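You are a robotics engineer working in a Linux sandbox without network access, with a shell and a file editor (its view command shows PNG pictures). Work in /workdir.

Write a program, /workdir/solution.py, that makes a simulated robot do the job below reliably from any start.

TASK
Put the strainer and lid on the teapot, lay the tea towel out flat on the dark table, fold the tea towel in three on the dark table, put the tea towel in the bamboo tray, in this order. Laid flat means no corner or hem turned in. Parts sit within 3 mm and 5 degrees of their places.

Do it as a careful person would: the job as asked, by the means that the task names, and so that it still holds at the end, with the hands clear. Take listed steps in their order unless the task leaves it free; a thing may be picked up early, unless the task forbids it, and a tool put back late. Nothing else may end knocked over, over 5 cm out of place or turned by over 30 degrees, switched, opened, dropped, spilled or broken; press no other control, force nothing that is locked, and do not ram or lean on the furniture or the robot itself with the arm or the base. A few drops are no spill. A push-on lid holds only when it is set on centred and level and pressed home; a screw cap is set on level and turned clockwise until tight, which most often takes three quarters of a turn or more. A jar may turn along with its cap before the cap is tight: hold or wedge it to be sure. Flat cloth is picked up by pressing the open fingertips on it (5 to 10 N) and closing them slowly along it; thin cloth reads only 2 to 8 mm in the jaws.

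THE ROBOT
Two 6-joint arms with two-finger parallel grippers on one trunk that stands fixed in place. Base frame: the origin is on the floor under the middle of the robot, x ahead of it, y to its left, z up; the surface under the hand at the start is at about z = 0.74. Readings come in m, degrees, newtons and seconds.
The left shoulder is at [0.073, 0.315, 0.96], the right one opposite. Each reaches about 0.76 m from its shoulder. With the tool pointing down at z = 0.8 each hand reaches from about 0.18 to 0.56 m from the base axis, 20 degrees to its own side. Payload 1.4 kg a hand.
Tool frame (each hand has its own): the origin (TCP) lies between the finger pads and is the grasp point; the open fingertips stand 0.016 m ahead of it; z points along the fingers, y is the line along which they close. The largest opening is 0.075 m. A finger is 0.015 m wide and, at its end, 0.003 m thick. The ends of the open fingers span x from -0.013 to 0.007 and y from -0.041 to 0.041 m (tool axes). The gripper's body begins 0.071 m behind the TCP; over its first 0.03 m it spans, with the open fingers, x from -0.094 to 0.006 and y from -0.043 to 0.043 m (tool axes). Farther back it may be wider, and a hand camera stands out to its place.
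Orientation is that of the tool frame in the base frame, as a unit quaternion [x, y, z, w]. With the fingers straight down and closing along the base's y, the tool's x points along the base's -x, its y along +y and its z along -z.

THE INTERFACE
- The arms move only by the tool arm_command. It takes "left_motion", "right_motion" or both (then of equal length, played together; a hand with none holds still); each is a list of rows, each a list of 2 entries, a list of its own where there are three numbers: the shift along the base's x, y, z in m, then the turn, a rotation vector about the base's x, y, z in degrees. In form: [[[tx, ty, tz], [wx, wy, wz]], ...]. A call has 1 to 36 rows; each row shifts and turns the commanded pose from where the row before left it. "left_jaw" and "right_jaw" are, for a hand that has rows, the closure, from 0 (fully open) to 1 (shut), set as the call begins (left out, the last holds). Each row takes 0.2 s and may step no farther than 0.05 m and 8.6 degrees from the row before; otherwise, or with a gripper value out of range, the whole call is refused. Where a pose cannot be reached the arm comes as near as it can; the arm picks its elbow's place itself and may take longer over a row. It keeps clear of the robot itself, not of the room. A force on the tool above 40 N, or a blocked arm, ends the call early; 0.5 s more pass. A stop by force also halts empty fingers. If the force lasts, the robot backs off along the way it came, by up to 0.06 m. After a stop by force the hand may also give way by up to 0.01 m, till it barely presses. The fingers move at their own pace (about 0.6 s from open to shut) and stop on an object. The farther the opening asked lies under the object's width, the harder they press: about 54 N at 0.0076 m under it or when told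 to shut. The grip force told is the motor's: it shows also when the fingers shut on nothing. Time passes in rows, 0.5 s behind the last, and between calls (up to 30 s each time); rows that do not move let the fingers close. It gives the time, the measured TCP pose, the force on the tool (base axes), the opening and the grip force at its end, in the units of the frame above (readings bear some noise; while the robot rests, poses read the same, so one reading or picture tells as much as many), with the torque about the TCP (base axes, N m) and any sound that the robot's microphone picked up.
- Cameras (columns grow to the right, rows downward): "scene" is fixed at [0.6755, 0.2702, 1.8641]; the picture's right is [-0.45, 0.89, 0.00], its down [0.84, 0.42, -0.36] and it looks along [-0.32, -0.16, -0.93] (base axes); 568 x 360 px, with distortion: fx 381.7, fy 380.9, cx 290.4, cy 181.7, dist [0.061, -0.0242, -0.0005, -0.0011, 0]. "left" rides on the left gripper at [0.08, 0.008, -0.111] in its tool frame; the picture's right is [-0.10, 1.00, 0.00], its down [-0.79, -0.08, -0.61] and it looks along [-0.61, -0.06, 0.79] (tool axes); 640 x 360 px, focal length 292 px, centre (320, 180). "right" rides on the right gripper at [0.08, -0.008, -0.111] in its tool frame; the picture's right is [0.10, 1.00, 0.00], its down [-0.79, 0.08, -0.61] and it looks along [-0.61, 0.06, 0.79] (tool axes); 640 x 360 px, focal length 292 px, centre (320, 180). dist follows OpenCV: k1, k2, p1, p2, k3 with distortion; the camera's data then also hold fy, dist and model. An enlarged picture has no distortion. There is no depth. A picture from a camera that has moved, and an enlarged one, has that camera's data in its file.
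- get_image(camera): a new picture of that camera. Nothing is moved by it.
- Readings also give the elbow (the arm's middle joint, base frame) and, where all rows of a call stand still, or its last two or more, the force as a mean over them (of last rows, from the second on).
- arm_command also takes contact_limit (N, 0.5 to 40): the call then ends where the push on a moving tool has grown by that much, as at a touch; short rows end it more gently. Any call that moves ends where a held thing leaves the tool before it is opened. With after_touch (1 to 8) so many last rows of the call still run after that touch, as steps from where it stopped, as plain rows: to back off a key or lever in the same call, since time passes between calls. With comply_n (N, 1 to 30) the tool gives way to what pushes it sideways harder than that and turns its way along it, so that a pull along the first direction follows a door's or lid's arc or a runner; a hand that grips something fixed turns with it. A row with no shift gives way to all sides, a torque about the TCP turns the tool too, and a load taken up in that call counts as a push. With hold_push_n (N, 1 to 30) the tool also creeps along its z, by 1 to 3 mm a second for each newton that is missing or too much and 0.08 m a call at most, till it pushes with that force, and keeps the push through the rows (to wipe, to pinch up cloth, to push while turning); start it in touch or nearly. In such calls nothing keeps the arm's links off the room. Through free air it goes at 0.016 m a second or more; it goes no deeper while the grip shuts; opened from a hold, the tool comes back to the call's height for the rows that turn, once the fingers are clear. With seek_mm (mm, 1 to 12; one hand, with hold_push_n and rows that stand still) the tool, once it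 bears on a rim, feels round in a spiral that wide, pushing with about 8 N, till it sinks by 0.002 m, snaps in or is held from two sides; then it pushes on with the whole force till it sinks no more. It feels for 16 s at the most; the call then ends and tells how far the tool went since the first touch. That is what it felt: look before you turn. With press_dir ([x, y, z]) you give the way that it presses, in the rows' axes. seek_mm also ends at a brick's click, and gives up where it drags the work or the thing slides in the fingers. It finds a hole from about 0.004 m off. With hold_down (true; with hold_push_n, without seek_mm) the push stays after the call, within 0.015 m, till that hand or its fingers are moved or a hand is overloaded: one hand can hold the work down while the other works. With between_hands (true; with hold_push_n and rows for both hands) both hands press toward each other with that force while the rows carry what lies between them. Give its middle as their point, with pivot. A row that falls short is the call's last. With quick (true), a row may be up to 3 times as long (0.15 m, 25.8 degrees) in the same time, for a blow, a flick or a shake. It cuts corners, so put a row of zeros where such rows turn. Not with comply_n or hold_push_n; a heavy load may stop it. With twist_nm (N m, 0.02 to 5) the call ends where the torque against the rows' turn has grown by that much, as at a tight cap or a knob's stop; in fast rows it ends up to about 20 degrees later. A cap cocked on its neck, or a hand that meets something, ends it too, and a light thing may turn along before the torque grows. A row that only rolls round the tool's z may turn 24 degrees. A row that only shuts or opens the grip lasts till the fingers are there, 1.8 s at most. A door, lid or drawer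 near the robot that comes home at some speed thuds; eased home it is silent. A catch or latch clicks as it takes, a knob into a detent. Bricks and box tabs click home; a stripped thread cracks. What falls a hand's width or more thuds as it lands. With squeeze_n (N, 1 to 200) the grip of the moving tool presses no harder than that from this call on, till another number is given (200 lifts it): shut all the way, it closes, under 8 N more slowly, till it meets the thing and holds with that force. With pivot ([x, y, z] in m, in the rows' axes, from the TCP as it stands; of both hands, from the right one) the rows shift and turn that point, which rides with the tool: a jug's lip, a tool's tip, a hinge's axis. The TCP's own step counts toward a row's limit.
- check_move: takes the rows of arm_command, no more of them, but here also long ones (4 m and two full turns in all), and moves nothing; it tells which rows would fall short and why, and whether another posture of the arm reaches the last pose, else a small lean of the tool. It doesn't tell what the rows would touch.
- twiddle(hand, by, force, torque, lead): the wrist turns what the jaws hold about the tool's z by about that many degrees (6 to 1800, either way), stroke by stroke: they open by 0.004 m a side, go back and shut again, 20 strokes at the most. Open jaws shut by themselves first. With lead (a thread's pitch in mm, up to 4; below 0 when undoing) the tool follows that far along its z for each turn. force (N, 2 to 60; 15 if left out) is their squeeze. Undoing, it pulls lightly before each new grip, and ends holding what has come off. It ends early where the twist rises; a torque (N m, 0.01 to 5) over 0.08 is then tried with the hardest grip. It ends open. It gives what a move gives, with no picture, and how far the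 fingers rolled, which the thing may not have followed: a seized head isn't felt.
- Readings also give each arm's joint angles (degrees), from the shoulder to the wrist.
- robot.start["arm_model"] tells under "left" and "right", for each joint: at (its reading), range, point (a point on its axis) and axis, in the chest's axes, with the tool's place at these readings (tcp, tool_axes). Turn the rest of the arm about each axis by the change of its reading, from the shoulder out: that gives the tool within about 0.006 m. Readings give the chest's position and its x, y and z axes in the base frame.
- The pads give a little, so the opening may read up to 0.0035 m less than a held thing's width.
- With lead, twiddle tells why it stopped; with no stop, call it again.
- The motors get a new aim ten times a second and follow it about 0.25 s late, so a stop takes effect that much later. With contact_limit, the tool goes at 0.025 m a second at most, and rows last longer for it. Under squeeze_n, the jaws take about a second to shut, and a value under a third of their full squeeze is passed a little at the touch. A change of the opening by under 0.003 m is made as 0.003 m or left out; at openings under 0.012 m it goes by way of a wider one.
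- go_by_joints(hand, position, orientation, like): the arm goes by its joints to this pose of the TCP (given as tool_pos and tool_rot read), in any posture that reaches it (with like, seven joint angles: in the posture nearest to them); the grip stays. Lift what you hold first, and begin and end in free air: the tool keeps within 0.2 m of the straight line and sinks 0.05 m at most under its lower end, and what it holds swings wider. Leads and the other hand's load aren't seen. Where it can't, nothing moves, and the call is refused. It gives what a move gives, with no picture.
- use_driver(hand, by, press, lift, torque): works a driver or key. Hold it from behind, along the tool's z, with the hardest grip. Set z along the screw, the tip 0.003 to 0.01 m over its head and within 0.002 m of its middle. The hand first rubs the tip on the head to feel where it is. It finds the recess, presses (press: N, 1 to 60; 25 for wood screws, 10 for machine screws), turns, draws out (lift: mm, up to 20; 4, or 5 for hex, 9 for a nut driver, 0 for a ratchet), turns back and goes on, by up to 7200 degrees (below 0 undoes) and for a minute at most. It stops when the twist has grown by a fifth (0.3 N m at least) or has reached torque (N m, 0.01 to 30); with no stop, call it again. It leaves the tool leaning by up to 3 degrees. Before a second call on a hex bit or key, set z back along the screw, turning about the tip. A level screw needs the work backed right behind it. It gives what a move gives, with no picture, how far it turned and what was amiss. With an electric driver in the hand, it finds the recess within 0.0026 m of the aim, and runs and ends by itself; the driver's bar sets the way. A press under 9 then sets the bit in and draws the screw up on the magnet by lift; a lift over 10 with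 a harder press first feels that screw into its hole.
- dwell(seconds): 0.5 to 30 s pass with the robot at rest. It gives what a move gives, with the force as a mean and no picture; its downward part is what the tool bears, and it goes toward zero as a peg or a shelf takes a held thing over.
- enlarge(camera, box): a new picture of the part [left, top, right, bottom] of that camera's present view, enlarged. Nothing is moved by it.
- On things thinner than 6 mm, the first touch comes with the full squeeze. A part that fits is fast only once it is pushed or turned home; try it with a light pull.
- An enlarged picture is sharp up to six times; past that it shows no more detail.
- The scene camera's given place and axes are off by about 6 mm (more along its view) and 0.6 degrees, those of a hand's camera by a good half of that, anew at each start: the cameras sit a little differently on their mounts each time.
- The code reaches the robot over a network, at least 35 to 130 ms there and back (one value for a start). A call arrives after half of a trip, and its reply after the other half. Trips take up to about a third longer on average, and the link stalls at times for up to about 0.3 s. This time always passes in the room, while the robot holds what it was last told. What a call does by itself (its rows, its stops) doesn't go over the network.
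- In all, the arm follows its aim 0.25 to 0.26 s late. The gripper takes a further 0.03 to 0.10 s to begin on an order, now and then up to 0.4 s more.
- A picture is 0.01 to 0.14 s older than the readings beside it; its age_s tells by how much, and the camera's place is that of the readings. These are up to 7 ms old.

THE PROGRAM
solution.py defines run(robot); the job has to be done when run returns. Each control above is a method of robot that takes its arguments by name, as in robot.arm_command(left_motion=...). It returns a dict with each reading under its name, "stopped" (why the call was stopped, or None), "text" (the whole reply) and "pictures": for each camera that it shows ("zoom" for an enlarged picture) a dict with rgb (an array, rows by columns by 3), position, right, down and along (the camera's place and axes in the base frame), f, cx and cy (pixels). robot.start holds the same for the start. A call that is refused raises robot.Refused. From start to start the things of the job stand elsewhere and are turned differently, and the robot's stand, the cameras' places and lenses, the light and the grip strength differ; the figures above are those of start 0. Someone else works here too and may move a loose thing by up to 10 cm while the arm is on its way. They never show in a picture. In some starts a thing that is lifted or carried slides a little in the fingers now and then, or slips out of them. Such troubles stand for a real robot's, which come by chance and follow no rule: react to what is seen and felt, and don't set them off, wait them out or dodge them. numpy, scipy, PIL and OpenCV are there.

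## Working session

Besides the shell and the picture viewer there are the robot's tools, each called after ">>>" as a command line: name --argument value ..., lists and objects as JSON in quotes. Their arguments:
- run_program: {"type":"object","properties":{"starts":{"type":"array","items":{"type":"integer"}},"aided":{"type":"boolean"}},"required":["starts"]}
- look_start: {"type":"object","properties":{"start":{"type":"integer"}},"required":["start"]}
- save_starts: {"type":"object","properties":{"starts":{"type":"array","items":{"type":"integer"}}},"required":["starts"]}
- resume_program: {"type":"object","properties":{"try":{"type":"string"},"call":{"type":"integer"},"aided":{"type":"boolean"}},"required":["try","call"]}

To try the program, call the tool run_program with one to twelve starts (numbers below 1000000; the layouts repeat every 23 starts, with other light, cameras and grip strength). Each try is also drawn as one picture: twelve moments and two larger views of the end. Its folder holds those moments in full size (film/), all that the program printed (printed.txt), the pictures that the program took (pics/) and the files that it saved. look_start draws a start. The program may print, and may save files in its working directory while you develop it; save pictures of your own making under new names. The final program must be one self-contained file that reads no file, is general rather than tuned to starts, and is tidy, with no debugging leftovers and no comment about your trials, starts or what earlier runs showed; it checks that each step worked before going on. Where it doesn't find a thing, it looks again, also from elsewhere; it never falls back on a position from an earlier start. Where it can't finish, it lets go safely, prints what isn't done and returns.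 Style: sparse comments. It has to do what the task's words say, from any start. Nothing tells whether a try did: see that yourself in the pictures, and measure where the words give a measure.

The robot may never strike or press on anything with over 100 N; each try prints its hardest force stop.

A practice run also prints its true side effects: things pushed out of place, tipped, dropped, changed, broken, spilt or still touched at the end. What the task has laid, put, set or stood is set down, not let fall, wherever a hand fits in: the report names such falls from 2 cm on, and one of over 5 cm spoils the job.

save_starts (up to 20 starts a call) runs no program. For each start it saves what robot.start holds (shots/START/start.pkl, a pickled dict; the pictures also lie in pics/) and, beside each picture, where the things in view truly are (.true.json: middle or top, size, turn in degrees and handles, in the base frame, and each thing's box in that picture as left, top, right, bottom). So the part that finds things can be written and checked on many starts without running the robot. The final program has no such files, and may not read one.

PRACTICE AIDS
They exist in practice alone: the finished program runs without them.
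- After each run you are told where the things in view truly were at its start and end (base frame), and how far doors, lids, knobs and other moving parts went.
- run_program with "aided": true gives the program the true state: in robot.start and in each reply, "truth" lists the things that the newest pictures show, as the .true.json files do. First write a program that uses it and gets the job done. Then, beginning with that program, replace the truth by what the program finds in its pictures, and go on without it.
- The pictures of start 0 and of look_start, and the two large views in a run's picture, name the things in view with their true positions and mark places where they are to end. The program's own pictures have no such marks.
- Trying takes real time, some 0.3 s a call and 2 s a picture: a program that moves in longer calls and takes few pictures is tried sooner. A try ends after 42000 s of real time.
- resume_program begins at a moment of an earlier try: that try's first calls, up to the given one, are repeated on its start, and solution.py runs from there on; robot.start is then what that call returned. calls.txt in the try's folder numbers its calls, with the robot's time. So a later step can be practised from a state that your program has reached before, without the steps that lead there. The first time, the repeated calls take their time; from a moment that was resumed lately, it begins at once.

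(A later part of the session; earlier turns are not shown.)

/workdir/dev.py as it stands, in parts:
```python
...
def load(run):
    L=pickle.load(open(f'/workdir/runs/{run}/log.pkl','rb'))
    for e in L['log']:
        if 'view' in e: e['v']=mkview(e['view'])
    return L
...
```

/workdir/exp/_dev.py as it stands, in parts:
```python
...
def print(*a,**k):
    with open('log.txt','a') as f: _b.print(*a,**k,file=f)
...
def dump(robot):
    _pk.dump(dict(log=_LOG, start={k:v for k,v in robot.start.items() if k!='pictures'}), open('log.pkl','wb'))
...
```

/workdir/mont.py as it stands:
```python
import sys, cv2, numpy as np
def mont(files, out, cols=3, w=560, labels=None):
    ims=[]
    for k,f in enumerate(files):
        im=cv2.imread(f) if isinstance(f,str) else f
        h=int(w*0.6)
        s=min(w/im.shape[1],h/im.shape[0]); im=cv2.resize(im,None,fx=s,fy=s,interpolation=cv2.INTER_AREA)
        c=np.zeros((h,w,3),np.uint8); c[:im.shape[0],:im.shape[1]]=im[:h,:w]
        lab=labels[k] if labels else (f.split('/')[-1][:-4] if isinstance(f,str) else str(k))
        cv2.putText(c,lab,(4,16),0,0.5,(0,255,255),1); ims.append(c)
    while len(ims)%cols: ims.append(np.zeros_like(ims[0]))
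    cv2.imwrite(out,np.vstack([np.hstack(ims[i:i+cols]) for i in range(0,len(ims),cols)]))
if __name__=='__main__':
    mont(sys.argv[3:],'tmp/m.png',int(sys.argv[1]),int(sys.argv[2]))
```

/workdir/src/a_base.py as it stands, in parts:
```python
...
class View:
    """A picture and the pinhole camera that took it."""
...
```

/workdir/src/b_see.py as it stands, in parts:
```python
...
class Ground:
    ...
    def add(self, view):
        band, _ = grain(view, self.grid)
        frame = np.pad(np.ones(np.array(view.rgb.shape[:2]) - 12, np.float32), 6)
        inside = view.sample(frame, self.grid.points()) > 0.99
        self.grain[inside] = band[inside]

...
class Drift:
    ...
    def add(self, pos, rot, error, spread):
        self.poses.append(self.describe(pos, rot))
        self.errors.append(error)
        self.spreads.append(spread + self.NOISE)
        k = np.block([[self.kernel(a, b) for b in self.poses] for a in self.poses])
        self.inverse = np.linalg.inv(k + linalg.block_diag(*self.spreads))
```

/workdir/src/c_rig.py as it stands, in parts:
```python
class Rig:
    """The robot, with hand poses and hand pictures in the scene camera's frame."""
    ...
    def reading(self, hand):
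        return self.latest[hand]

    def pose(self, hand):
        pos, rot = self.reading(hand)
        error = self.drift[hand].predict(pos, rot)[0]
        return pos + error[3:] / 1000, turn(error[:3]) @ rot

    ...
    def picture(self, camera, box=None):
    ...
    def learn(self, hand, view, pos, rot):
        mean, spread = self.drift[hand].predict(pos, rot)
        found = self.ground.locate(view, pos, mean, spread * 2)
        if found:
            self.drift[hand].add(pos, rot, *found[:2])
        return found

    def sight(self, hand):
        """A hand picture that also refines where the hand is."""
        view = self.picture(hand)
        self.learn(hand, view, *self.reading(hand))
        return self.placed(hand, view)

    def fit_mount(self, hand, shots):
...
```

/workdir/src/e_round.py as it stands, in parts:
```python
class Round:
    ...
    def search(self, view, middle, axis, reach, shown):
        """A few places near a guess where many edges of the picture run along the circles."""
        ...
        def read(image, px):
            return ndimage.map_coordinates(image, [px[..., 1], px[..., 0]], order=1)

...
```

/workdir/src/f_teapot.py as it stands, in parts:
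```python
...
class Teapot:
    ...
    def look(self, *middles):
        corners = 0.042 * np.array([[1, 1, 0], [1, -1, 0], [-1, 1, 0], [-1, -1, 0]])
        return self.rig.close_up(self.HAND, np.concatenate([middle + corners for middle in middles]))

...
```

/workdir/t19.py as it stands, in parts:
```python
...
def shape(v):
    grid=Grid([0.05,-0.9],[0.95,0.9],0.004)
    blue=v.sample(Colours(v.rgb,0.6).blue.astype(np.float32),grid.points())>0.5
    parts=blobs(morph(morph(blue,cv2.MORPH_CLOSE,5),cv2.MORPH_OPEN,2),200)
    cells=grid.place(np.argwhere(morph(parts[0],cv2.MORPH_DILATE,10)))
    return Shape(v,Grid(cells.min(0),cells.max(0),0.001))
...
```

```bash
cd /workdir && cat exp/_dev.py exp/e14.py t26.py dev.py t12.py; ls runs | tail -40; ls runs/018_start159 | head -40
```

```text
import time as _time, json as _json
np.set_printoptions(precision=4, suppress=True, linewidth=200)
_T0=_time.time()
import builtins as _b
def print(*a,**k):
    with open('log.txt','a') as f: _b.print(*a,**k,file=f)
def truth(rig, name, reply=None):
    for t in (reply or rig.state).get('truth',[]):
        if t['name']==name: return t
def rep(rig, tag, hands=HANDS):
    s=rig.state
    print(f"[{tag}] t={s['t']} real={_time.time()-_T0:.0f} stop={s['stopped']}", *[f"\n    {h}: p={rig.pos(h)} F={rig.force(h)} w={rig.width(h)} gf={s[h+'_gripper_force']} z={rig.rot(h)[:,2]}" for h in hands])
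def tow(rig):
    r=rig.call('get_image',camera='scene'); t=truth(rig,'tea towel',r)
    print('    towel',t and (t['own_corners'],t['lies_open'],t['top_z']))
    return t
import pickle as _pk
_LOG=[]
def keep(rig, tag, view, **extra):
    _LOG.append(dict(tag=tag, view=dict(view.__dict__), state={k:v for k,v in rig.state.items() if k not in('pictures','text')}, **extra))
    return view
def dump(robot):
    _pk.dump(dict(log=_LOG, start={k:v for k,v in robot.start.items() if k!='pictures'}), open('log.pkl','wb'))
def rep(rig, tag, hands=HANDS):
    s=rig.state
    print(f"[{tag}] t={s['t']} real={_time.time()-_T0:.0f} {(s['stopped'] or '')[:70]}", *[f"| {h[0]}: {rig.pos(h).round(3)} F={rig.force(h).round(0)} w={rig.width(h)*1000:.1f} gf={s[h+'_gripper_force']}" for h in hands])
def tow(rig, reply=None):
    r=reply or rig.call('get_image',camera='scene'); t=truth(rig,'tea towel',r)
    if t:
        c=np.array(t['own_corners'])
        print('    towel',t['own_corners'],'open',t['lies_open'],'top',t['top_z'],'sides',norm(c-np.roll(c,-1,0)).round(3),'diag',norm(c[:2]-c[2:]).round(3))
    return t
def best_tool(rig,h,p,close_dir,leans=(0,10,20,30,38)):
    best=None
    for yaw in range(-180,180,10):
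        for lean in leans:
            R=tool(yaw,lean); m=min(rig.arms[h].margin(at(p,z)-TIP*R[:,2],R) for z in (0.72,0.80))
            dev=abs(wrap(2*(yaw+90-close_dir)))/2
            cost=dev/30+lean/30+max(0,8-m)
            if best is None or cost<best[0]: best=(cost,yaw,lean)
    return best[1:]
def checkpoint(rig, name, **extra):
    n=rig.calls
    d={k:v for k,v in rig.__dict__.items() if k not in ('robot','state')}
    ser=lambda o: ('obj',type(o).__name__,{k:ser(v) for k,v in o.__dict__.items()}) if type(o).__name__ in globals() and hasattr(o,'__dict__') and not isinstance(o,np.ndarray) else ({k:ser(v) for k,v in o.items()} if isinstance(o,dict) else ([ser(v) for v in o] if isinstance(o,list) else o))
    _pk.dump(ser(dict(rig=d,extra=extra)),open(f'ck_{name}.pkl','wb')); print('checkpoint',name,'call',n)
def restore(robot, path):
    def de(o):
        if isinstance(o,tuple) and len(o)==3 and isinstance(o[0],str) and o[0]=='obj':
            c=globals()[o[1]]; x=c.__new__(c); x.__dict__.update({k:de(v) for k,v in o[2].items()}); return x
        if isinstance(o,dict): return {k:de(v) for k,v in o.items()}
        if isinstance(o,list): return [de(v) for v in o]
        return o
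    d=de(_pk.load(open(path,'rb'))); rig=Rig.__new__(Rig); rig.__dict__.update(d['rig']); rig.robot=robot; rig.state=robot.start; rig.calls=0
    if 'left_tool_pos' not in rig.state: rig.call('dwell',seconds=0.5)
    return rig,d['extra']
_call=Rig.call
def _counted(self,name,**a):
    self.calls=getattr(self,'calls',0)+1
    t0=self.state['t']; r=_call(self,name,**a)
    if name=='arm_command':
        with open('moves.txt','a') as f:
            hs=[h for h in HANDS if h+'_motion' in a]
            _b.print(self.calls,f"n={len(a[hs[0]+'_motion'])} dt={r['t']-t0:.1f}",*[f"| {h[0]} tip={self.tip(h).round(3)} lag={((self.aim[h][0]+np.sum([x[0] for x in a[h+'_motion']],0)-self.reading(h)[0])*1000).round(0)} z={self.rot(h)[:,2].round(1)} F={self.force(h).round(0)} w={self.width(h)*1000:.1f}/{r[h+'_gripper_force']:.0f}" for h in hs],'STOP '+r['stopped'] if r['stopped'] else '',*['!!'+l for l in r['text'].split('\n') if 'out of reach' in l or 'leant' in l],file=f)
    return r
Rig.call=_counted
def see(T,tag):
    T.tag=tag; s=T.look(); T.tag='~l'; rig=T.rig
    r=rig.call('dwell',seconds=0.5) if False else rig.state
    t=truth(rig,'tea towel',rig.state)
    if s: print(tag,'area',round(s.area,4),'box',np.round(s.box()[2:],3),'call',rig.calls,'t',rig.state['t'],'real',round(_time.time()-_T0))
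    if t: tow(rig,rig.state)
    return s
def _snap(T,tag):
    rig=T.rig
    p=np.mean([rig.tip(h) for h in T.grips],0)
    pts=np.array([[p[0]+a,p[1]+b,z] for a in(-.15,.15) for b in(-.22,.22) for z in(TABLE,p[2])])
    keep(rig,'~'+tag,rig.close_up('scene',pts)); rep(rig,tag,list(T.grips))
    if truth(rig,'tea towel'): tow(rig,rig.state)
_look=Towel.look
def _klook(T):
    cu=T.rig.close_up
    def f(*a):
        v=cu(*a); keep(T.rig,getattr(T,'tag','~l'),v,truth=truth(T.rig,'tea towel',T.rig.state)); return v
    T.rig.close_up=f
    try: return _look(T)
    finally: del T.rig.close_up
Towel.look=_klook
def _wrap(cls,name,after):
    f=getattr(cls,name)
    def g(self,*a,**k):
        r=f(self,*a,**k); after(self,r,*a,**k); return r
    setattr(cls,name,g)
_wrap(Towel,'choose',lambda T,r,s:(_note(T,r),print('    pick',{h[0]:(c.tip.round(2),round(c.trust,2),c.flat) for h,c in r.items()})))
_wrap(Towel,'stretch',lambda T,r:print('    span',round(r,3)))
_wrap(Towel,'cast',lambda T,r,sp,tr,e:print('    cast',sp,tr))
_jaws=Rig.jaws
def _kjaws(rig,c,**k):
    z0={h:(rig.tip(h)[2],rig.force(h)[2],np.degrees(np.arccos(-rig.rot(h)[2,2])),rig.width(h)) for h in c}
    r=_jaws(rig,c,**k)
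    for h in c:
        if c[h]==1: print('    SHUT',h[0],'z=%.3f F=%.0f lean=%.0f open=%.0f'%(*z0[h][:3],z0[h][3]*1000),'w=%.1f'%(rig.width(h)*1000),getattr(rig,'kind',''))
    return r
Rig.jaws=_kjaws
def _note(T,pick): _LOG[-1]['pick']={h:tuple(c) for h,c in pick.items()}
Towel.snap=_snap; Towel.note=_note
def guarded(f):
    def run(robot):
        import traceback
        try: f(robot)
        except BaseException: print(traceback.format_exc())
        finally: dump(robot)
    return run
def setup(robot):
    rig=Rig(robot); _RIG.append(rig); room=Room(); P=Planner(rig,room); T=Towel(rig,room,P)
    rig.rise(); room.survey(rig.look('scene')); print('room',room.near,room.tray,room.pot)
    print('parts',room.parts,room.near)
    rig.calibrate()
    return rig,room,P,T
def resumed(robot,path):
    rig,x=restore(robot,'/workdir/runs/'+path) if not path.startswith('{') else None
    room=x['room']; P=Planner(rig,room); T=Towel(rig,room,P); return rig,room,P,T

_find=Round.find
_RIG=[]
def _kfind(self,view,middle,*a,**k):
    r=_find(self,view,middle,*a,**k); n=[x for x in ('MOUTH','FLANGE','STRAINER','LID') if globals()[x] is self][0]
    print('      find',n,None if r is None else (((r[0]-middle)*1000).round(1),np.degrees(r[1][:2]).round(1)),round(self.debug[0],2),int(self.debug[1]))
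    if _RIG and (r is None or self.debug[0]<.6 or getattr(_RIG[0],'keepall',0)): keep(_RIG[0],n,view,middle=middle,args=(a,k),result=r)
    return r
Round.find=_kfind
def tr(rig,tag):
    r=rig.call('get_image',camera='scene')
    print('   truth',tag,'t',rig.state['t'],'real',round(_time.time()-_T0),*[(t['name'][-4:],t['centre'],t['tilt']) for t in r.get('truth',[]) if t['name'] in('teapot','tea strainer','teapot lid')])
def _trace(cls,name,after=None):
    f=getattr(cls,name)
    def g(self,*a,**k):
        try: r=f(self,*a,**k)
        except Mishap:
            print('  ',name,'MISHAP'); raise
        print('  ',name,'->',r,'t',self.rig.state['t'])
        if after: after(self)
        return r
    setattr(cls,name,g)
for _n in ('take','align','insert','move_aside'): _trace(Teapot,_n)
_trace(Teapot,'put_on',lambda K:tr(K.rig,'put'))
_trace(Teapot,'survey',lambda K:(print('    ',K.room.parts,K.room.pot),tr(K.rig,'survey')))
@guarded
def run(robot):
    rig,room,P,T=setup(robot); P.park(['right'])
    Teapot(rig,room,P).close(); P.park(); tr(rig,'end')
# python3 t26.py start:tag:index ... overlays of the model on logged views
from dev import *
ims=[]
for a in sys.argv[1:]:
    run,tag,i=a.split(':'); e=[e for e in load(run)['log'] if e['tag']==tag][int(i)]; R=globals()[tag]; v=e['v']
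    r=R.find(v,e['middle'],*e['args'][0],**e['args'][1]); print(a,r and ((r[0]-e['middle'])*1000).round(1),round(R.debug[0],2))
    c=R.debug[2]; lo,hi=c.min(0)-12,c.max(0)+12; k=min(760/(hi-lo)[0],430/(hi-lo)[1]); mid=(lo+hi)/2
    A=np.array([[k,0,390-k*mid[0]],[0,k,220-k*mid[1]]]); im=cv2.warpAffine(np.clip(bgr(v.rgb)*1.3,0,255).astype(np.uint8),A,(780,440),flags=cv2.INTER_CUBIC)
    for p,g in zip(R.debug[2],R.debug[3]): cv2.circle(im,tuple(((p*k+A[:,2])*8).round().astype(int)),12,(0,255,0) if abs(g)<1.2 else (0,0,255),-1,cv2.LINE_AA,3)
    cv2.putText(im,a,(3,20),0,.6,(0,255,255),1); ims.append(im)
ims+=[0*ims[0]]*(len(ims)%2)
cv2.imwrite('tmp/m.png',np.vstack([np.hstack(ims[i:i+2]) for i in range(0,len(ims),2)]))
import glob,pickle,sys,json,time
for _p in sorted(glob.glob('/workdir/src/*.py')):
    exec(compile(open(_p).read(),_p,'exec'))
from mont import mont
np.set_printoptions(precision=4, suppress=True, linewidth=200)
def mkview(d):
    v=View.__new__(View); v.__dict__.update(d); return v
def load(run):
    L=pickle.load(open(f'/workdir/runs/{run}/log.pkl','rb'))
    for e in L['log']:
        if 'view' in e: e['v']=mkview(e['view'])
    return L
def pic(path):
    d=json.load(open(path[:-4]+'.json')); d['rgb']=cv2.imread(path)[...,::-1]; return View(d)
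def bgr(im): return np.ascontiguousarray(im[...,::-1])
# dry run with a fake robot: kinematic only, pictures from the start
from dev import *
import pickle
start=pickle.load(open('shots/0/start.pkl','rb'))
class Fake:
    def __init__(s): s.start=start; s.st=dict(start)
    def arm_command(s,**a):
        st=dict(s.st)
        for h in HANDS:
            if h+'_motion' in a:
                p=np.array(st[h+'_tool_pos']); R=Rotation.from_quat(st[h+'_tool_rot']).as_matrix()
                assert 1<=len(a[h+'_motion'])<=36
                worst=99
                for t,w in a[h+'_motion']:
                    assert norm(t)<=.05 and norm(w)<=8.6,(t,w)
                    p=p+t; R=turn(w)@R; worst=min(worst,s.arms[h].margin(p,R)[1])
                print(h,len(a[h+'_motion']),p.round(3),R[:,2].round(2),'margin',round(worst,1))
                st[h+'_tool_pos']=p.tolist(); st[h+'_tool_rot']=Rotation.from_matrix(R).as_quat().tolist()
        st['stopped']=None; st['text']=''; s.st=st; return st
    def get_image(s,camera): return dict(s.st,pictures=start['pictures'])
    def enlarge(s,camera,box): return dict(s.st,pictures={'zoom':start['pictures'][camera]})
    def dwell(s,seconds): return s.st
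if __name__=='__main__':
    import builtins
    src=open('solution.py').read().replace("with open('log.txt','a') as f: _b.print(*a,**k,file=f)","_b.print(*a,**k)").replace("'log.pkl'","'tmp/log.pkl'").replace("f'ck_","f'tmp/ck_").replace("'moves.txt'","'tmp/moves.txt'").replace("'texts.txt'","'tmp/texts.txt'")
    g={}; exec(compile(src,'solution.py','exec'),g)
    start['truth']=json.load(open('shots/0/pics/000_scene.true.json'))['things']; start['stopped']=None; start['text']=''
    f=Fake(); f.arms={h:Arm(start['arm_model'][h],np.array(start['chest position'])) for h in HANDS}
    g['Rig'].learn=lambda *a,**k:None
    t=time.time(); g['run'](f); print(time.time()-t)
007_start5
008_start10
009_start0
009_start10
009_start13
009_start14
009_start16
009_start19
009_start2
009_start5
009_start6
009_start9
010_start0
010_start13
010_start16
010_start2
010_start5
010_start9
011_start9
012_start0
013_start9
014_start0
015_start9
016_start9
017_start0
017_start1
017_start14
017_start19
018_start107
018_start110
018_start111
018_start112
018_start115
018_start128
018_start134
018_start14
018_start159
018_start19
018_start93
018_start96
calls.txt
film
film.png
log.pkl
log.txt
moves.txt
pics
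printed.txt
solution.py
```

```bash
cd /workdir && cat runs/018_start14/log.txt | cut -c1-200 | head -50; cat runs/018_start14/moves.txt | cut -c1-150 | sed -n 8,30p
```

```text
room 0.24 (array([ 0.462, -0.401]), array([ 1., -0.]), array([0.188, 0.121])) [0.5563 0.2308]
parts {'strainer': array([0.248, 0.27 , 0.8  ]), 'lid': array([0.3378, 0.2524, 0.775 ])} 0.24
      find STRAINER (array([-3.6, -1.9,  2.3]), array([0.9, 0.2])) 0.64 287
      find STRAINER (array([1. , 1.1, 0.1]), array([0.8, 0.1])) 0.75 275
    SHUT l z=0.798 F=2 lean=30 open=75 w=56.4 
   take -> [0.2454 0.2693 0.8024] t 31.9
      find STRAINER (array([ 1. , -0.2, -1. ]), array([0. , 0.4])) 0.55 304
      find MOUTH (array([-0.9,  0.2,  1.8]), array([-0. , -0.1])) 0.5 90
      find STRAINER (array([-0.,  0.,  0.]), array([0. , 0.1])) 0.56 304
      find MOUTH (array([-0. ,  0. , -0.5]), array([ 0.1, -0.1])) 0.47 100
   align -> (array([0.5559, 0.2315, 0.8902]), array([0.5554, 0.231 , 0.8174])) t 38.8
   insert -> True t 43.6
      find FLANGE (array([ 0.1, -1.9,  0.6]), array([ 0.1, -0.1])) 0.72 280
   put_on -> (array([0.5555, 0.2291, 0.828 ]), np.True_) t 45.7
   truth put t 45.7 real 224 ('apot', [0.555, 0.221, 0.778], 0) ('iner', [0.557, 0.22, 0.796], 0) (' lid', [0.337, 0.241, 0.757], 0)
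      find LID (array([-3. , -1. ,  1.8]), array([0.2, 0. ])) 0.76 121
      find LID (array([ 0.1, -0.7, -0.6]), array([-0. , -0.1])) 0.79 123
      find LID (array([-0. , -0.2,  0.2]), array([ 0.1, -0. ])) 0.76 123
      find LID (array([ 0.1,  0.4, -0.1]), array([0. , 0.1])) 0.8 122
    SHUT l z=0.765 F=-0 lean=20 open=75 w=16.4 
   take -> [0.3349 0.2509 0.7529] t 58.4
      find LID (array([-0.2,  0.4,  0. ]), array([ 0.3, -0.2])) 0.65 122
      find FLANGE (array([ 1.2, -1.8,  1.9]), array([-0.7, -0. ])) 0.53 138
      find LID (array([ 0.1,  0. , -0. ]), array([ 0., -0.])) 0.69 123
      find FLANGE (array([-0.2,  0.1,  0.4]), array([-0.8,  0.1])) 0.56 154
      find LID (array([-0.1,  0. ,  0.1]), array([0.3, 0. ])) 0.69 123
      find FLANGE (array([-0.2, -0.3, -0.1]), array([-0.8, -0.1])) 0.52 141
   align -> (array([0.5558, 0.2272, 0.851 ]), array([0.5564, 0.2271, 0.8282])) t 65.7
   insert -> True t 68.5
      find LID (array([ 0.8, -0.4,  1. ]), array([-0.1,  0. ])) 0.84 122
   put_on -> (array([0.5571, 0.2267, 0.8333]), np.True_) t 70.7
   truth put t 70.7 real 338 ('apot', [0.555, 0.221, 0.778], 0) ('iner', [0.557, 0.22, 0.796], 0) (' lid', [0.558, 0.22, 0.836], 0)
   truth end t 75.4 real 352 ('apot', [0.555, 0.221, 0.778], 0) ('iner', [0.557, 0.22, 0.796], 0) (' lid', [0.558, 0.22, 0.836], 0)
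24 n=3 dt=2.7 | l tip=[0.244 0.266 0.796] lag=[1. 1. 1.] z=[-0.1 -0.5 -0.9] F=[-0. -0. -0.] w=56.4/27 
25 n=15 dt=3.7 | l tip=[0.559 0.228 0.885] lag=[ 1.  2. -2.] z=[ 0.5 -0.1 -0.9] F=[ 6. -2.  0.] w=56.4/27 
28 n=1 dt=3.2 | l tip=[0.558 0.231 0.885] lag=[-1. -0.  2.] z=[ 0.5 -0.1 -0.9] F=[-7.  0. -1.] w=56.4/27 
30 n=2 dt=2.2 | l tip=[0.557 0.232 0.865] lag=[-0. -2. -1.] z=[ 0.5 -0.1 -0.9] F=[-1. -0.  2.] w=56.4/27 
31 n=2 dt=1.0 | l tip=[0.558 0.232 0.84 ] lag=[-0. -3. -0.] z=[ 0.5 -0.1 -0.9] F=[-10.   0.  -0.] w=56.4/27 
32 n=1 dt=0.8 | l tip=[0.558 0.229 0.825] lag=[-1. -2. -0.] z=[ 0.5 -0.1 -0.9] F=[1. 0. 1.] w=56.4/28 
33 n=1 dt=0.8 | l tip=[0.559 0.229 0.821] lag=[-2. -1. -7.] z=[ 0.5 -0.1 -0.9] F=[-3. -0.  4.] w=56.4/27 
34 n=2 dt=1.1 | l tip=[0.558 0.23  0.818] lag=[-1. -1. -4.] z=[ 0.5 -0.1 -0.9] F=[ 1. -0.  2.] w=74.9/0 
35 n=2 dt=1.0 | l tip=[0.556 0.229 0.847] lag=[ 1.  0. 10.] z=[ 0.5 -0.1 -0.9] F=[-0.  0. -1.] w=74.9/0 
38 n=9 dt=3.3 | l tip=[0.342 0.254 0.804] lag=[-3. -2.  5.] z=[ 0.3 -0.1 -0.9] F=[ 1. -1.  4.] w=74.9/0 
41 n=2 dt=2.5 | l tip=[0.336 0.251 0.767] lag=[ 0.  1. -1.] z=[ 0.3 -0.1 -0.9] F=[0. 1. 2.] w=74.9/0 
43 n=1 dt=1.4 | l tip=[0.334 0.25  0.765] lag=[ 2.  1. -0.] z=[ 0.3 -0.1 -0.9] F=[-5.  3.  2.] w=74.9/0 
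45 n=1 dt=1.4 | l tip=[0.335 0.251 0.765] lag=[3. 1. 0.] z=[ 0.3 -0.1 -0.9] F=[-1.  2. -0.] w=74.9/0 
47 n=3 dt=4.1 | l tip=[0.336 0.251 0.765] lag=[2. 1. 1.] z=[ 0.3 -0.1 -0.9] F=[ 0.  0. -0.] w=16.4/26 
48 n=11 dt=3.0 | l tip=[0.554 0.229 0.864] lag=[ 2.  0. -1.] z=[ 0.3 -0.1 -0.9] F=[-13.   1.  -2.] w=16.4/26 
51 n=1 dt=2.6 | l tip=[0.558 0.227 0.864] lag=[-1.  0.  0.] z=[ 0.3 -0.1 -0.9] F=[-9.  1. -2.] w=16.4/26 
53 n=1 dt=1.7 | l tip=[0.557 0.227 0.863] lag=[-1.  0.  3.] z=[ 0.3 -0.1 -0.9] F=[3. 0. 0.] w=16.4/27 
55 n=1 dt=1.8 | l tip=[0.558 0.227 0.858] lag=[-2. -0. -3.] z=[ 0.3 -0.1 -0.9] F=[0. 0. 1.] w=16.4/27 
56 n=2 dt=1.0 | l tip=[0.557 0.227 0.844] lag=[ -1.  -0. -11.] z=[ 0.3 -0.1 -0.9] F=[-7.  0.  3.] w=16.4/27 
57 n=2 dt=1.2 | l tip=[0.557 0.227 0.843] lag=[-1. -1. -9.] z=[ 0.3 -0.1 -0.9] F=[ 1. -1.  2.] w=42.4/0 
58 n=2 dt=1.0 | l tip=[0.555 0.227 0.866] lag=[ 2.  0. 16.] z=[ 0.3 -0.1 -0.9] F=[-3.  0. -2.] w=42.4/0 
61 n=1 dt=1.5 | l tip=[0.555 0.227 0.866] lag=[ 2.  1. 16.] z=[ 0.3 -0.1 -0.9] F=[-0.  0. -1.] w=74.9/0 
62 n=12 dt=3.2 | l tip=[0.196 0.533 0.957] lag=[-1.  1. 13.] z=[ 0. -0. -1.] F=[-1. -3.  0.] w=74.9/0 | r tip=[ 0.194 -0.534  0.971] lag=[ 1.  1. -1.]
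```

```bash
cd /workdir && cat t23.py; python3 - <<'E'
from dev import *
for r in ('017_start0','017_start1','017_start14','017_start19'):
    L=load(r); print(r,[(e['tag'],e['v'].rgb.shape[1]) for e in L['log'] if 'v' in e], [k for k in L['log'][3].keys()])
import collections
for r in sorted(glob.glob('runs/018*')):
    L=load(r[5:]); print(r,collections.Counter(e['tag'] for e in L['log']), len(glob.glob(r+'/pics/*.png')))
E
ls runs/018_start14/pics | head -70 | tr '\n' ' '
```

```text
from dev import *
S,D,M=STRAINER,LID,MOUTH
ims=[]
def show(v,R,tag):
    im=bgr(v.rgb).copy()
    for p,g in zip(R.debug[2],R.debug[3]): cv2.circle(im,tuple((p*8).round().astype(int)),10,(0,255,0) if abs(g)<1.2 else (0,0,255),-1,cv2.LINE_AA,3)
    cv2.putText(im,tag,(3,20),0,.7,(0,255,255),1); ims.append(cv2.resize(im,(400,225),interpolation=cv2.INTER_AREA))
for run,pot in (('017_start0',[.407,.512]),('017_start1',[.635,.132]),('017_start19',[.411,.45])):
    E={e['tag']:e for e in load(run)['log']}; print(run)
    def f(R,tag,g,**k):
        v=E[tag]['v']; t=time.time(); r=R.find(v,np.array(g),**k); print('  ',tag,r and ((r[0]*1000).round(1),np.degrees(r[1][:2]).round(1)),round(R.debug[0],2),int(R.debug[1]),round(time.time()-t,1)); return r
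    def held(R,tag,dz):
        p,rot=E[tag]['pose']; return f(R,tag,p+.009*rot[:,2]+dz*UP,play=3)
    for tag in ('strainerE','strainerF'):
        r=held(S,tag,.004)
        if tag[-1] in sys.argv[1]: show(E[tag]['v'],S,tag)
        f(M,tag,at(pot,.816),hidden=r and S.cover(E[tag]['v'],*r))
        if tag[-1] in sys.argv[1]: show(E[tag]['v'],M,tag)
    held(FLANGE,'strainerG',.004); f(FLANGE,'strainerH',at(pot,.826),play=3)
    if '19' in run: continue
    for tag in ('lidE','lidF'):
        r=held(D,tag,-.0155)
        if tag[-1] in sys.argv[1]: show(E[tag]['v'],D,tag)
        f(FLANGE,tag,at(pot,.826),hidden=r and D.cover(E[tag]['v'],*r))
        if tag[-1] in sys.argv[1]: show(E[tag]['v'],FLANGE,tag)
    f(D,'lidH',at(pot,.83),play=3); show(E['lidH']['v'],D,'lidH')
ims+=[0*ims[0]]*(-len(ims)%4)
cv2.imwrite('tmp/m.png',np.vstack([np.hstack(ims[i:i+4]) for i in range(0,len(ims),4)]))
017_start0 [('strainerAw', 640), ('strainerA', 640), ('strainerBw', 640), ('strainerB', 640), ('strainerCw', 640), ('strainerC', 640), ('strainerDw', 640), ('strainerD', 640), ('strainerEw', 640), ('strainerE', 640), ('strainerFw', 640), ('strainerF', 640), ('strainerGw', 640), ('strainerG', 640), ('strainerHw', 640), ('strainerH', 640), ('lidAw', 640), ('lidA', 640), ('lidBw', 640), ('lidB', 640), ('lidCw', 640), ('lidC', 640), ('lidDw', 640), ('lidD', 640), ('side', 640), ('sidez', 640), ('lidEw', 640), ('lidE', 640), ('lidFw', 640), ('lidF', 640), ('lidGw', 640), ('lidG', 640), ('lidHw', 640), ('lidH', 640)] ['tag', 'view', 'state', 'pose', 'truth', 'v']
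017_start1 [('strainerAw', 640), ('strainerA', 640), ('strainerBw', 640), ('strainerB', 640), ('strainerCw', 640), ('strainerC', 640), ('strainerDw', 640), ('strainerD', 640), ('strainerEw', 640), ('strainerE', 640), ('strainerFw', 640), ('strainerF', 640), ('strainerGw', 640), ('strainerG', 640), ('strainerHw', 640), ('strainerH', 640), ('lidAw', 640), ('lidA', 640), ('lidBw', 640), ('lidB', 640), ('lidCw', 640), ('lidC', 640), ('lidDw', 640), ('lidD', 640), ('side', 640), ('sidez', 640), ('lidEw', 640), ('lidE', 640), ('lidFw', 640), ('lidF', 640), ('lidGw', 640), ('lidG', 640), ('lidHw', 640), ('lidH', 640)] ['tag', 'view', 'state', 'pose', 'truth', 'v']
017_start14 [('strainerAw', 640), ('strainerA', 640), ('strainerBw', 640), ('strainerB', 640), ('strainerCw', 640), ('strainerC', 640), ('strainerDw', 640), ('strainerD', 640), ('strainerEw', 640), ('strainerE', 640), ('strainerFw', 640), ('strainerF', 640), ('strainerGw', 640), ('strainerG', 640), ('strainerHw', 640), ('strainerH', 640), ('lidAw', 640), ('lidA', 640)] ['tag', 'view', 'state', 'pose', 'truth', 'v']
017_start19 [('strainerAw', 640), ('strainerA', 640), ('strainerBw', 640), ('strainerB', 640), ('strainerCw', 640), ('strainerC', 640), ('strainerDw', 640), ('strainerD', 640), ('strainerEw', 640), ('strainerE', 640), ('strainerFw', 640), ('strainerF', 640), ('strainerGw', 640), ('strainerG', 640), ('strainerHw', 640), ('strainerH', 640), ('lidAw', 640), ('lidA', 640), ('lidBw', 640), ('lidB', 640), ('lidCw', 640), ('lidC', 640), ('lidDw', 640), ('lidD', 640), ('side', 640), ('sidez', 640), ('lidEw', 640), ('lidE', 640), ('lidFw', 640), ('lidF', 640), ('lidGw', 640), ('lidG', 640), ('lidHw', 640), ('lidH', 640)] ['tag', 'view', 'state', 'pose', 'truth', 'v']
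runs/018_start107 Counter({'STRAINER': 53, 'MOUTH': 32}) 204
runs/018_start110 Counter({'STRAINER': 4, 'MOUTH': 4}) 40
runs/018_start111 Counter() 45
runs/018_start112 Counter({'MOUTH': 2, 'STRAINER': 1}) 42
runs/018_start115 Counter({'STRAINER': 4, 'MOUTH': 1}) 38
runs/018_start128 Counter({'FLANGE': 3, 'STRAINER': 2, 'MOUTH': 2}) 38
runs/018_start134 Counter({'STRAINER': 2}) 44
runs/018_start14 Counter({'FLANGE': 3, 'STRAINER': 2, 'MOUTH': 2}) 36
runs/018_start159 Counter({'MOUTH': 6, 'FLANGE': 5}) 45
runs/018_start19 Counter() 47
runs/018_start93 Counter({'STRAINER': 159, 'MOUTH': 31}) 224
runs/018_start96 Counter({'MOUTH': 5, 'FLANGE': 5}) 46
000_left.json 000_left.png 000_right.json 000_right.png 000_scene.json 000_scene.png 002_scene.json 002_scene.png 003_zoom.json 003_zoom.png 004_zoom.json 004_zoom.png 005_zoom.json 005_zoom.png 006_zoom.json 006_zoom.png 007_zoom.json 007_zoom.png 008_zoom.json 008_zoom.png 010_left.json 010_left.png 011_right.json 011_right.png 014_left.json 014_left.png 015_right.json 015_right.png 017_left.json 017_left.png 018_right.json 018_right.png 022_left.json 022_left.png 023_zoom.json 023_zoom.png 026_zoom.json 026_zoom.png 030_left.json 030_left.png 031_zoom.json 031_zoom.png 033_zoom.json 033_zoom.png 041_zoom.json 041_zoom.png 042_scene.json 042_scene.png 044_left.json 044_left.png 045_zoom.json 045_zoom.png 048_zoom.json 048_zoom.png 050_zoom.json 050_zoom.png 052_zoom.json 052_zoom.png 056_left.json 056_left.png 057_zoom.json 057_zoom.png 060_zoom.json 060_zoom.png 062_zoom.json 062_zoom.png 068_zoom.json 068_zoom.png 069_scene.json 069_scene.png 
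```

```bash
cd /workdir && python3 mont.py 3 520 runs/018_start14/pics/033_zoom.png runs/018_start14/pics/041_zoom.png runs/018_start14/pics/060_zoom.png runs/018_start19/pics/03[0-9]_zoom.png runs/018_start111/pics/03[0-9]_zoom.png | tail -1; ls runs/018_start19/pics/0[34]*_zoom.png runs/018_start111/pics/0[34]*_zoom.png
```

```text
runs/018_start111/pics/030_zoom.png
runs/018_start111/pics/035_zoom.png
runs/018_start111/pics/038_zoom.png
runs/018_start111/pics/040_zoom.png
runs/018_start111/pics/042_zoom.png
runs/018_start19/pics/031_zoom.png
runs/018_start19/pics/033_zoom.png
runs/018_start19/pics/036_zoom.png
runs/018_start19/pics/044_zoom.png
runs/018_start19/pics/048_zoom.png
```

View /workdir/tmp/m.png

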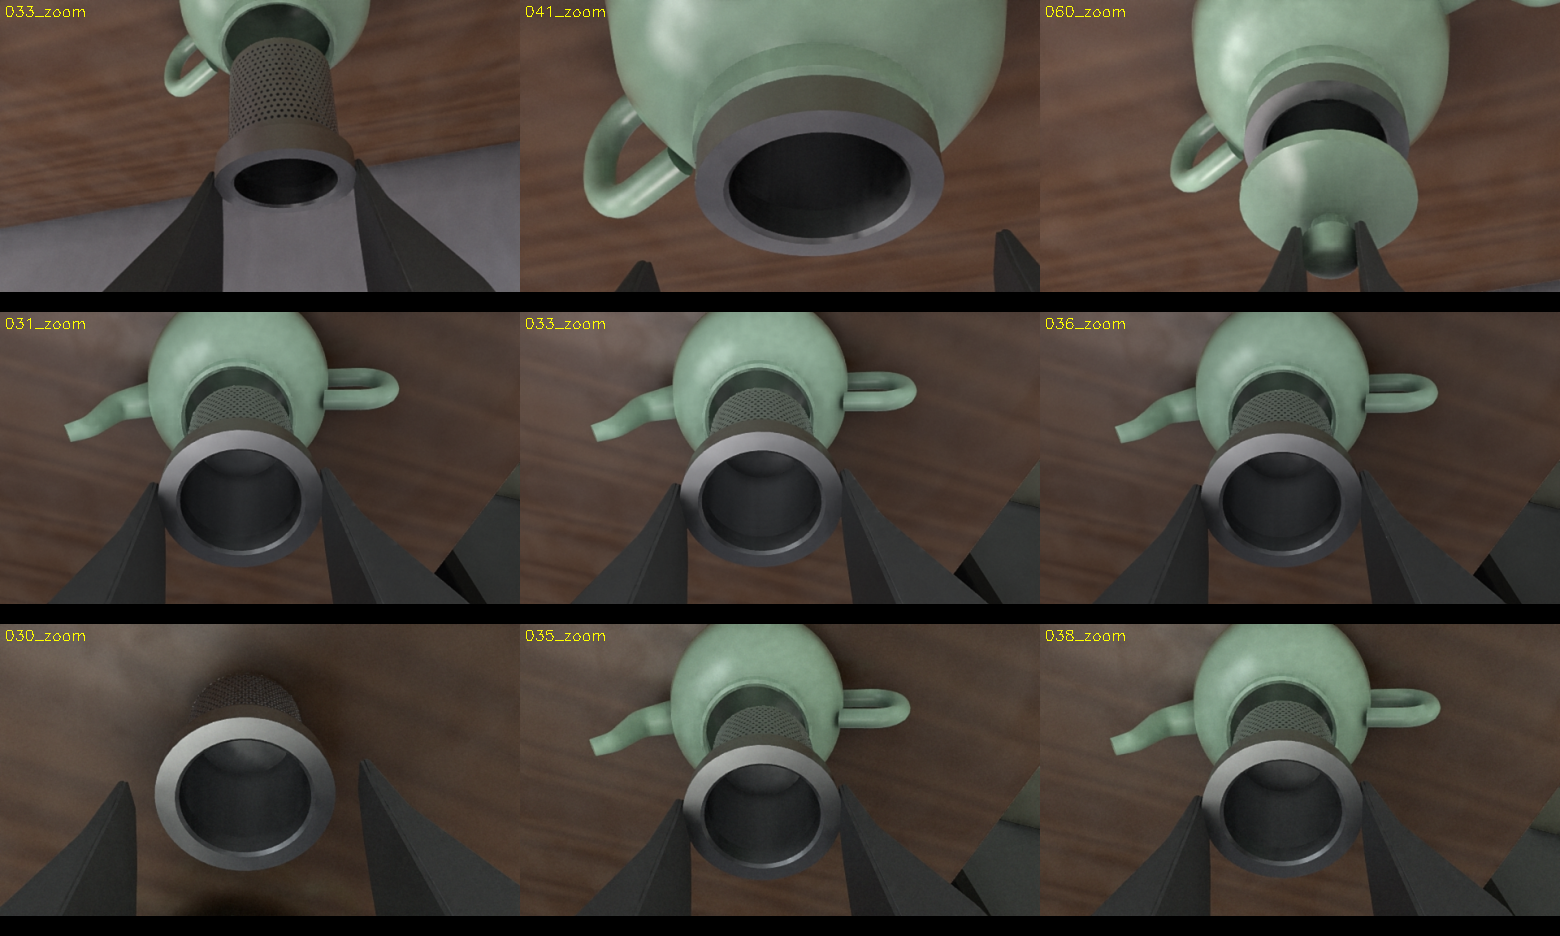

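```bash
cd /workdir && sed -n 18,40p runs/018_start14/calls.txt | cut -c1-110; cat runs/018_start14/pics/033_zoom.json | head -c 700
```

```text
18 23.1 s arm_command
19 26.0 s arm_command
20 26.0 s get_image
21 27.1 s enlarge
22 29.2 s arm_command
23 29.3 s enlarge
24 31.9 s arm_command
25 35.6 s arm_command
26 35.7 s get_image
27 36.6 s enlarge
28 38.8 s arm_command
29 38.9 s enlarge
30 41.0 s arm_command
31 42.0 s arm_command
32 42.8 s arm_command
33 43.6 s arm_command
34 44.7 s arm_command
35 45.7 s arm_command
36 45.8 s enlarge
37 46.5 s get_image
38 49.0 s arm_command
39 49.1 s get_image
40 50.0 s enlarge
{"position": [0.433, 0.2586, 0.954], "right": [0.2853, 0.958, 0.0307], "down": [0.3908, -0.1454, 0.9089], "along": [0.8752, -0.2473, -0.4158], "f": 413.9, "cx": 357.6, "cy": 255.1, "age_s": 0.037}
```

```bash
cd /workdir && cat > t27.py <<'E'
# dataset of placed hand close-ups from run 018 -> tmp/ds.pkl
from dev import *
import re
from multiprocessing import Pool
def one(r):
    d=f'runs/{r}/'; L=load(r); start=dict(L['start'])
    def raw(p):
        j=json.load(open(p[:-4]+'.json')); j['rgb']=cv2.imread(p)[...,::-1]; return j
    start['pictures']={c:raw(d+f'pics/000_{c}.png') for c in ('scene','left','right')}
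    files=[p for p in sorted(glob.glob(d+'pics/*.png')) if '/000_' not in p]
    calls=[(int(l.split()[0]),l.split()[-1]) for l in open(d+'calls.txt') if l.split()[-1] in('get_image','enlarge')]
    moves={int(l.split()[0]):float(re.search(r'\| l .*?w=([\d.]+)',l).group(1)) for l in open(d+'moves.txt') if '| l ' in l}
    class R:
        def __init__(s): s.start=start
        def get_image(s,camera): return dict(pictures={camera:s.cur})
        def enlarge(s,camera,box): return dict(pictures={'zoom':s.cur})
    rb=R(); rig=Rig(rb); shots=[]; out=[]; nz=0
    log=open(d+'log.txt').read(); pot=np.array(re.search(r'\)\) \[(.*?)\]',log).group(1).split(),float)
    for p,(n,kind) in list(zip(files,calls))[:70]:
        rb.cur=raw(p); w=moves[max(k for k in moves if k<n)]
        if p.endswith('zoom.png'):
            nz+=1
            if nz<=6: rig.ground.add(View(rb.cur)); continue
            v=rig.look('left',[0,0,1,1]); out.append(dict(run=r,file=p,call=n,view=dict(v.__dict__),pose=rig.pose('left'),w=w,pot=pot))
        elif p.endswith('left.png'):
            if len(shots)<3:
                shots.append((rig.picture('left'),*rig.reading('left')))
                if len(shots)==3:
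                    rig.fit_mount('left',shots)
                    for s in shots: rig.learn('left',*s)
            else: rig.sight('left')
    return out
if __name__=='__main__':
    rs=[r[5:] for r in sorted(glob.glob('runs/018*'))]
    D=sum(Pool(2).map(one,rs),[]); pickle.dump(D,open('tmp/ds.pkl','wb')); print(len(D))
    for r in rs: print(r,[(e['call'],round(e['w']),round(e['pose'][0][2]*1000)) for e in D if e['run']==r][:22])
E
OMP_NUM_THREADS=1 python3 t27.py | cut -c1-330; grep -h "truth put" runs/018_start1[0-9]*/log.txt runs/018_start96/log.txt | cut -c1-170 | head -30
```

```text
218
018_start107 [(21, 75, 856), (23, 75, 807), (25, 75, 805), (29, 55, 895), (36, 55, 898), (43, 55, 897), (50, 55, 899), (52, 55, 904), (66, 75, 855), (68, 75, 807), (72, 55, 896), (79, 55, 899), (86, 55, 900), (93, 55, 902), (107, 75, 855), (109, 75, 807), (111, 75, 806), (115, 55, 895), (122, 55, 899), (124, 55, 897)]
018_start110 [(21, 75, 853), (23, 75, 807), (27, 57, 895), (29, 57, 899), (31, 57, 899), (33, 57, 899), (40, 75, 860), (44, 75, 819), (46, 75, 779), (48, 75, 777), (52, 16, 878), (54, 16, 879), (56, 16, 875), (58, 16, 874), (60, 16, 878), (62, 16, 881), (67, 42, 884)]
018_start111 [(21, 75, 855), (23, 75, 808), (25, 75, 807), (27, 75, 808), (31, 57, 900), (33, 57, 896), (35, 57, 897), (37, 57, 897), (44, 75, 862), (48, 75, 818), (50, 75, 784), (52, 75, 780), (54, 75, 780), (63, 75, 820), (65, 75, 782), (67, 75, 778), (69, 75, 778), (74, 16, 879), (76, 16, 879), (81, 42, 885)]
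018_start112 [(21, 75, 852), (28, 75, 857), (30, 75, 809), (32, 75, 806), (34, 75, 806), (39, 57, 898), (41, 57, 898), (43, 57, 897), (50, 75, 858), (54, 75, 824), (56, 75, 776), (60, 17, 874), (62, 17, 875), (64, 17, 876), (66, 17, 875), (71, 42, 880)]
018_start115 [(21, 75, 856), (23, 75, 805), (25, 75, 805), (27, 75, 807), (31, 57, 898), (33, 57, 897), (35, 57, 897), (37, 57, 896), (44, 75, 859), (48, 75, 823), (50, 75, 778), (54, 16, 876), (56, 16, 875), (58, 16, 881), (63, 42, 888)]
018_start128 [(21, 75, 853), (23, 75, 810), (25, 75, 807), (27, 75, 808), (32, 56, 898), (34, 56, 900), (41, 74, 860), (45, 74, 821), (47, 74, 778), (49, 74, 778), (51, 74, 778), (56, 17, 882), (58, 17, 875), (60, 17, 879), (65, 42, 895)]
018_start134 [(21, 75, 851), (23, 75, 812), (25, 75, 808), (27, 75, 808), (32, 57, 900), (34, 57, 900), (36, 57, 899), (38, 57, 897), (45, 75, 862), (49, 75, 821), (51, 75, 781), (59, 75, 818), (61, 75, 780), (63, 75, 778), (65, 75, 779), (69, 16, 878), (71, 16, 880), (73, 16, 879), (78, 42, 884)]
018_start14 [(21, 75, 856), (23, 75, 811), (27, 56, 899), (29, 56, 899), (36, 75, 861), (40, 75, 819), (42, 75, 782), (44, 75, 780), (46, 75, 780), (50, 16, 879), (52, 16, 880), (54, 16, 878), (59, 42, 882)]
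018_start159 [(21, 75, 857), (23, 75, 809), (25, 75, 807), (27, 75, 807), (32, 56, 899), (34, 56, 895), (36, 56, 896), (38, 56, 893), (40, 56, 896), (42, 56, 896), (49, 75, 855), (53, 75, 822), (55, 75, 780), (57, 75, 777), (61, 17, 875), (63, 17, 873), (65, 17, 875), (67, 17, 872), (73, 17, 863), (75, 17, 875), (80, 42, 882)]
018_start19 [(21, 75, 853), (23, 75, 808), (27, 57, 896), (29, 57, 898), (31, 57, 898), (38, 75, 861), (42, 75, 819), (44, 75, 781), (52, 75, 818), (54, 75, 781), (56, 75, 778), (65, 75, 825), (67, 75, 780), (69, 75, 777), (73, 17, 874), (75, 17, 875), (77, 17, 878), (82, 42, 882)]
018_start93 [(21, 75, 856), (23, 75, 809), (27, 57, 896), (29, 57, 896), (31, 57, 895), (33, 57, 902), (35, 57, 901), (40, 57, 893), (47, 57, 895), (49, 57, 900), (56, 57, 899), (58, 57, 899), (72, 75, 859), (74, 75, 809), (76, 75, 808), (78, 75, 808), (83, 55, 901), (90, 55, 898), (97, 55, 898), (104, 55, 898), (118, 75, 856), 
018_start96 [(21, 75, 854), (23, 75, 811), (25, 75, 809), (27, 75, 809), (31, 56, 896), (33, 56, 897), (35, 56, 896), (42, 56, 901), (44, 56, 898), (51, 75, 866), (55, 75, 827), (57, 75, 777), (59, 75, 777), (61, 75, 778), (66, 16, 882), (68, 16, 878), (70, 16, 874), (72, 16, 876), (74, 16, 877), (79, 42, 899)]
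   truth put t 96.3 real 504 ('apot', [0.602, 0.08, 0.778], 0) ('iner', [0.32, 0.127, 0.77], 0) (' lid', [0.32, 0.002, 0.757], 0)
   truth put t 167.6 real 885 ('apot', [0.602, 0.08, 0.778], 0) ('iner', [0.329, 0.126, 0.77], 0) (' lid', [0.32, 0.002, 0.757], 0)
   truth put t 243.0 real 1245 ('apot', [0.602, 0.08, 0.778], 0) ('iner', [0.334, 0.127, 0.77], 0) (' lid', [0.32, 0.002, 0.757], 0)
   truth put t 319.6 real 1674 ('apot', [0.602, 0.08, 0.778], 0) ('iner', [0.338, 0.127, 0.77], 0) (' lid', [0.32, 0.002, 0.757], 0)
   truth put t 395.2 real 2055 ('apot', [0.602, 0.08, 0.778], 0) ('iner', [0.346, 0.126, 0.77], 0) (' lid', [0.32, 0.002, 0.757], 0)
   truth put t 471.8 real 2362 ('apot', [0.602, 0.08, 0.778], 0) ('iner', [0.343, 0.13, 0.77], 0) (' lid', [0.32, 0.002, 0.757], 0)
   truth put t 545.4 real 2679 ('apot', [0.602, 0.08, 0.778], 0) ('iner', [0.353, 0.129, 0.77], 0) (' lid', [0.32, 0.002, 0.757], 0)
   truth put t 615.1 real 3053 ('apot', [0.602, 0.08, 0.778], 0) ('iner', [0.362, 0.128, 0.77], 0) (' lid', [0.32, 0.002, 0.757], 0)
   truth put t 48.6 real 237 ('apot', [0.59, 0.46, 0.778], 0) ('iner', [0.592, 0.46, 0.796], 0) (' lid', [0.417, 0.225, 0.757], 0)
   truth put t 79.7 real 386 ('apot', [0.59, 0.46, 0.778], 0) ('iner', [0.59, 0.459, 0.796], 0) (' lid', [0.589, 0.459, 0.836], 0)
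   truth put t 54.6 real 289 ('apot', [0.418, 0.429, 0.778], 0) ('iner', [0.42, 0.429, 0.796], 0) (' lid', [0.207, 0.267, 0.757], 0)
   truth put t 73.3 real 363 ('apot', [0.418, 0.429, 0.778], 0) ('iner', [0.42, 0.429, 0.796], 0) (' lid', [0.274, 0.201, 0.757], 0)
   truth put t 96.6 real 484 ('apot', [0.418, 0.429, 0.778], 0) ('iner', [0.42, 0.429, 0.796], 0) (' lid', [0.419, 0.43, 0.836], 0)
   truth put t 59.2 real 292 ('apot', [0.388, 0.026, 0.778], 0) ('iner', [0.388, 0.026, 0.796], 0) (' lid', [0.302, 0.284, 0.757], 0)
   truth put t 83.7 real 408 ('apot', [0.388, 0.026, 0.778], 0) ('iner', [0.388, 0.026, 0.796], 0) (' lid', [0.389, 0.026, 0.836], 0)
   truth put t 51.9 real 262 ('apot', [0.397, 0.52, 0.778], 0) ('iner', [0.396, 0.52, 0.796], 0) (' lid', [0.353, 0.19, 0.757], 0)
   truth put t 75.2 real 375 ('apot', [0.397, 0.52, 0.778], 0) ('iner', [0.396, 0.52, 0.796], 0) (' lid', [0.396, 0.521, 0.836], 0)
   truth put t 52.8 real 262 ('apot', [0.596, 0.303, 0.778], 0) ('iner', [0.598, 0.303, 0.796], 0) (' lid', [0.402, 0.309, 0.757], 0)
   truth put t 80.2 real 389 ('apot', [0.596, 0.303, 0.778], 0) ('iner', [0.598, 0.304, 0.796], 0) (' lid', [0.598, 0.304, 0.836], 0)
   truth put t 54.5 real 266 ('apot', [0.418, 0.429, 0.778], 0) ('iner', [0.418, 0.429, 0.796], 0) (' lid', [0.207, 0.267, 0.757], 0)
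   truth put t 68.3 real 321 ('apot', [0.418, 0.429, 0.778], 0) ('iner', [0.418, 0.429, 0.796], 0) (' lid', [0.249, 0.307, 0.757], 0)
   truth put t 91.6 real 436 ('apot', [0.418, 0.429, 0.778], 0) ('iner', [0.418, 0.429, 0.796], 0) (' lid', [0.419, 0.43, 0.836], 0)
   truth put t 45.7 real 224 ('apot', [0.555, 0.221, 0.778], 0) ('iner', [0.557, 0.22, 0.796], 0) (' lid', [0.337, 0.241, 0.757], 0)
   truth put t 70.7 real 338 ('apot', [0.555, 0.221, 0.778], 0) ('iner', [0.557, 0.22, 0.796], 0) (' lid', [0.558, 0.22, 0.836], 0)
   truth put t 58.6 real 296 ('apot', [0.468, 0.095, 0.778], 0) ('iner', [0.471, 0.095, 0.796], 0) (' lid', [0.401, 0.255, 0.757], 0)
   truth put t 91.9 real 466 ('apot', [0.468, 0.095, 0.778], 0) ('iner', [0.471, 0.095, 0.796], 0) (' lid', [0.471, 0.094, 0.836], 0)
   truth put t 46.9 real 246 ('apot', [0.418, 0.429, 0.778], 0) ('iner', [0.419, 0.428, 0.796], 0) (' lid', [0.207, 0.267, 0.757], 0)
   truth put t 61.7 real 302 ('apot', [0.418, 0.429, 0.778], 0) ('iner', [0.419, 0.428, 0.796], 0) (' lid', [0.277, 0.199, 0.757], 0)
   truth put t 101.0 real 495 ('apot', [0.418, 0.429, 0.778], 0) ('iner', [0.419, 0.428, 0.796], 0) (' lid', [0.419, 0.428, 0.836], 0)
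   truth put t 68.1 real 349 ('apot', [0.627, 0.152, 0.778], 0) ('iner', [0.628, 0.15, 0.796], 0) (' lid', [0.258, 0.448, 0.757], 0)
```

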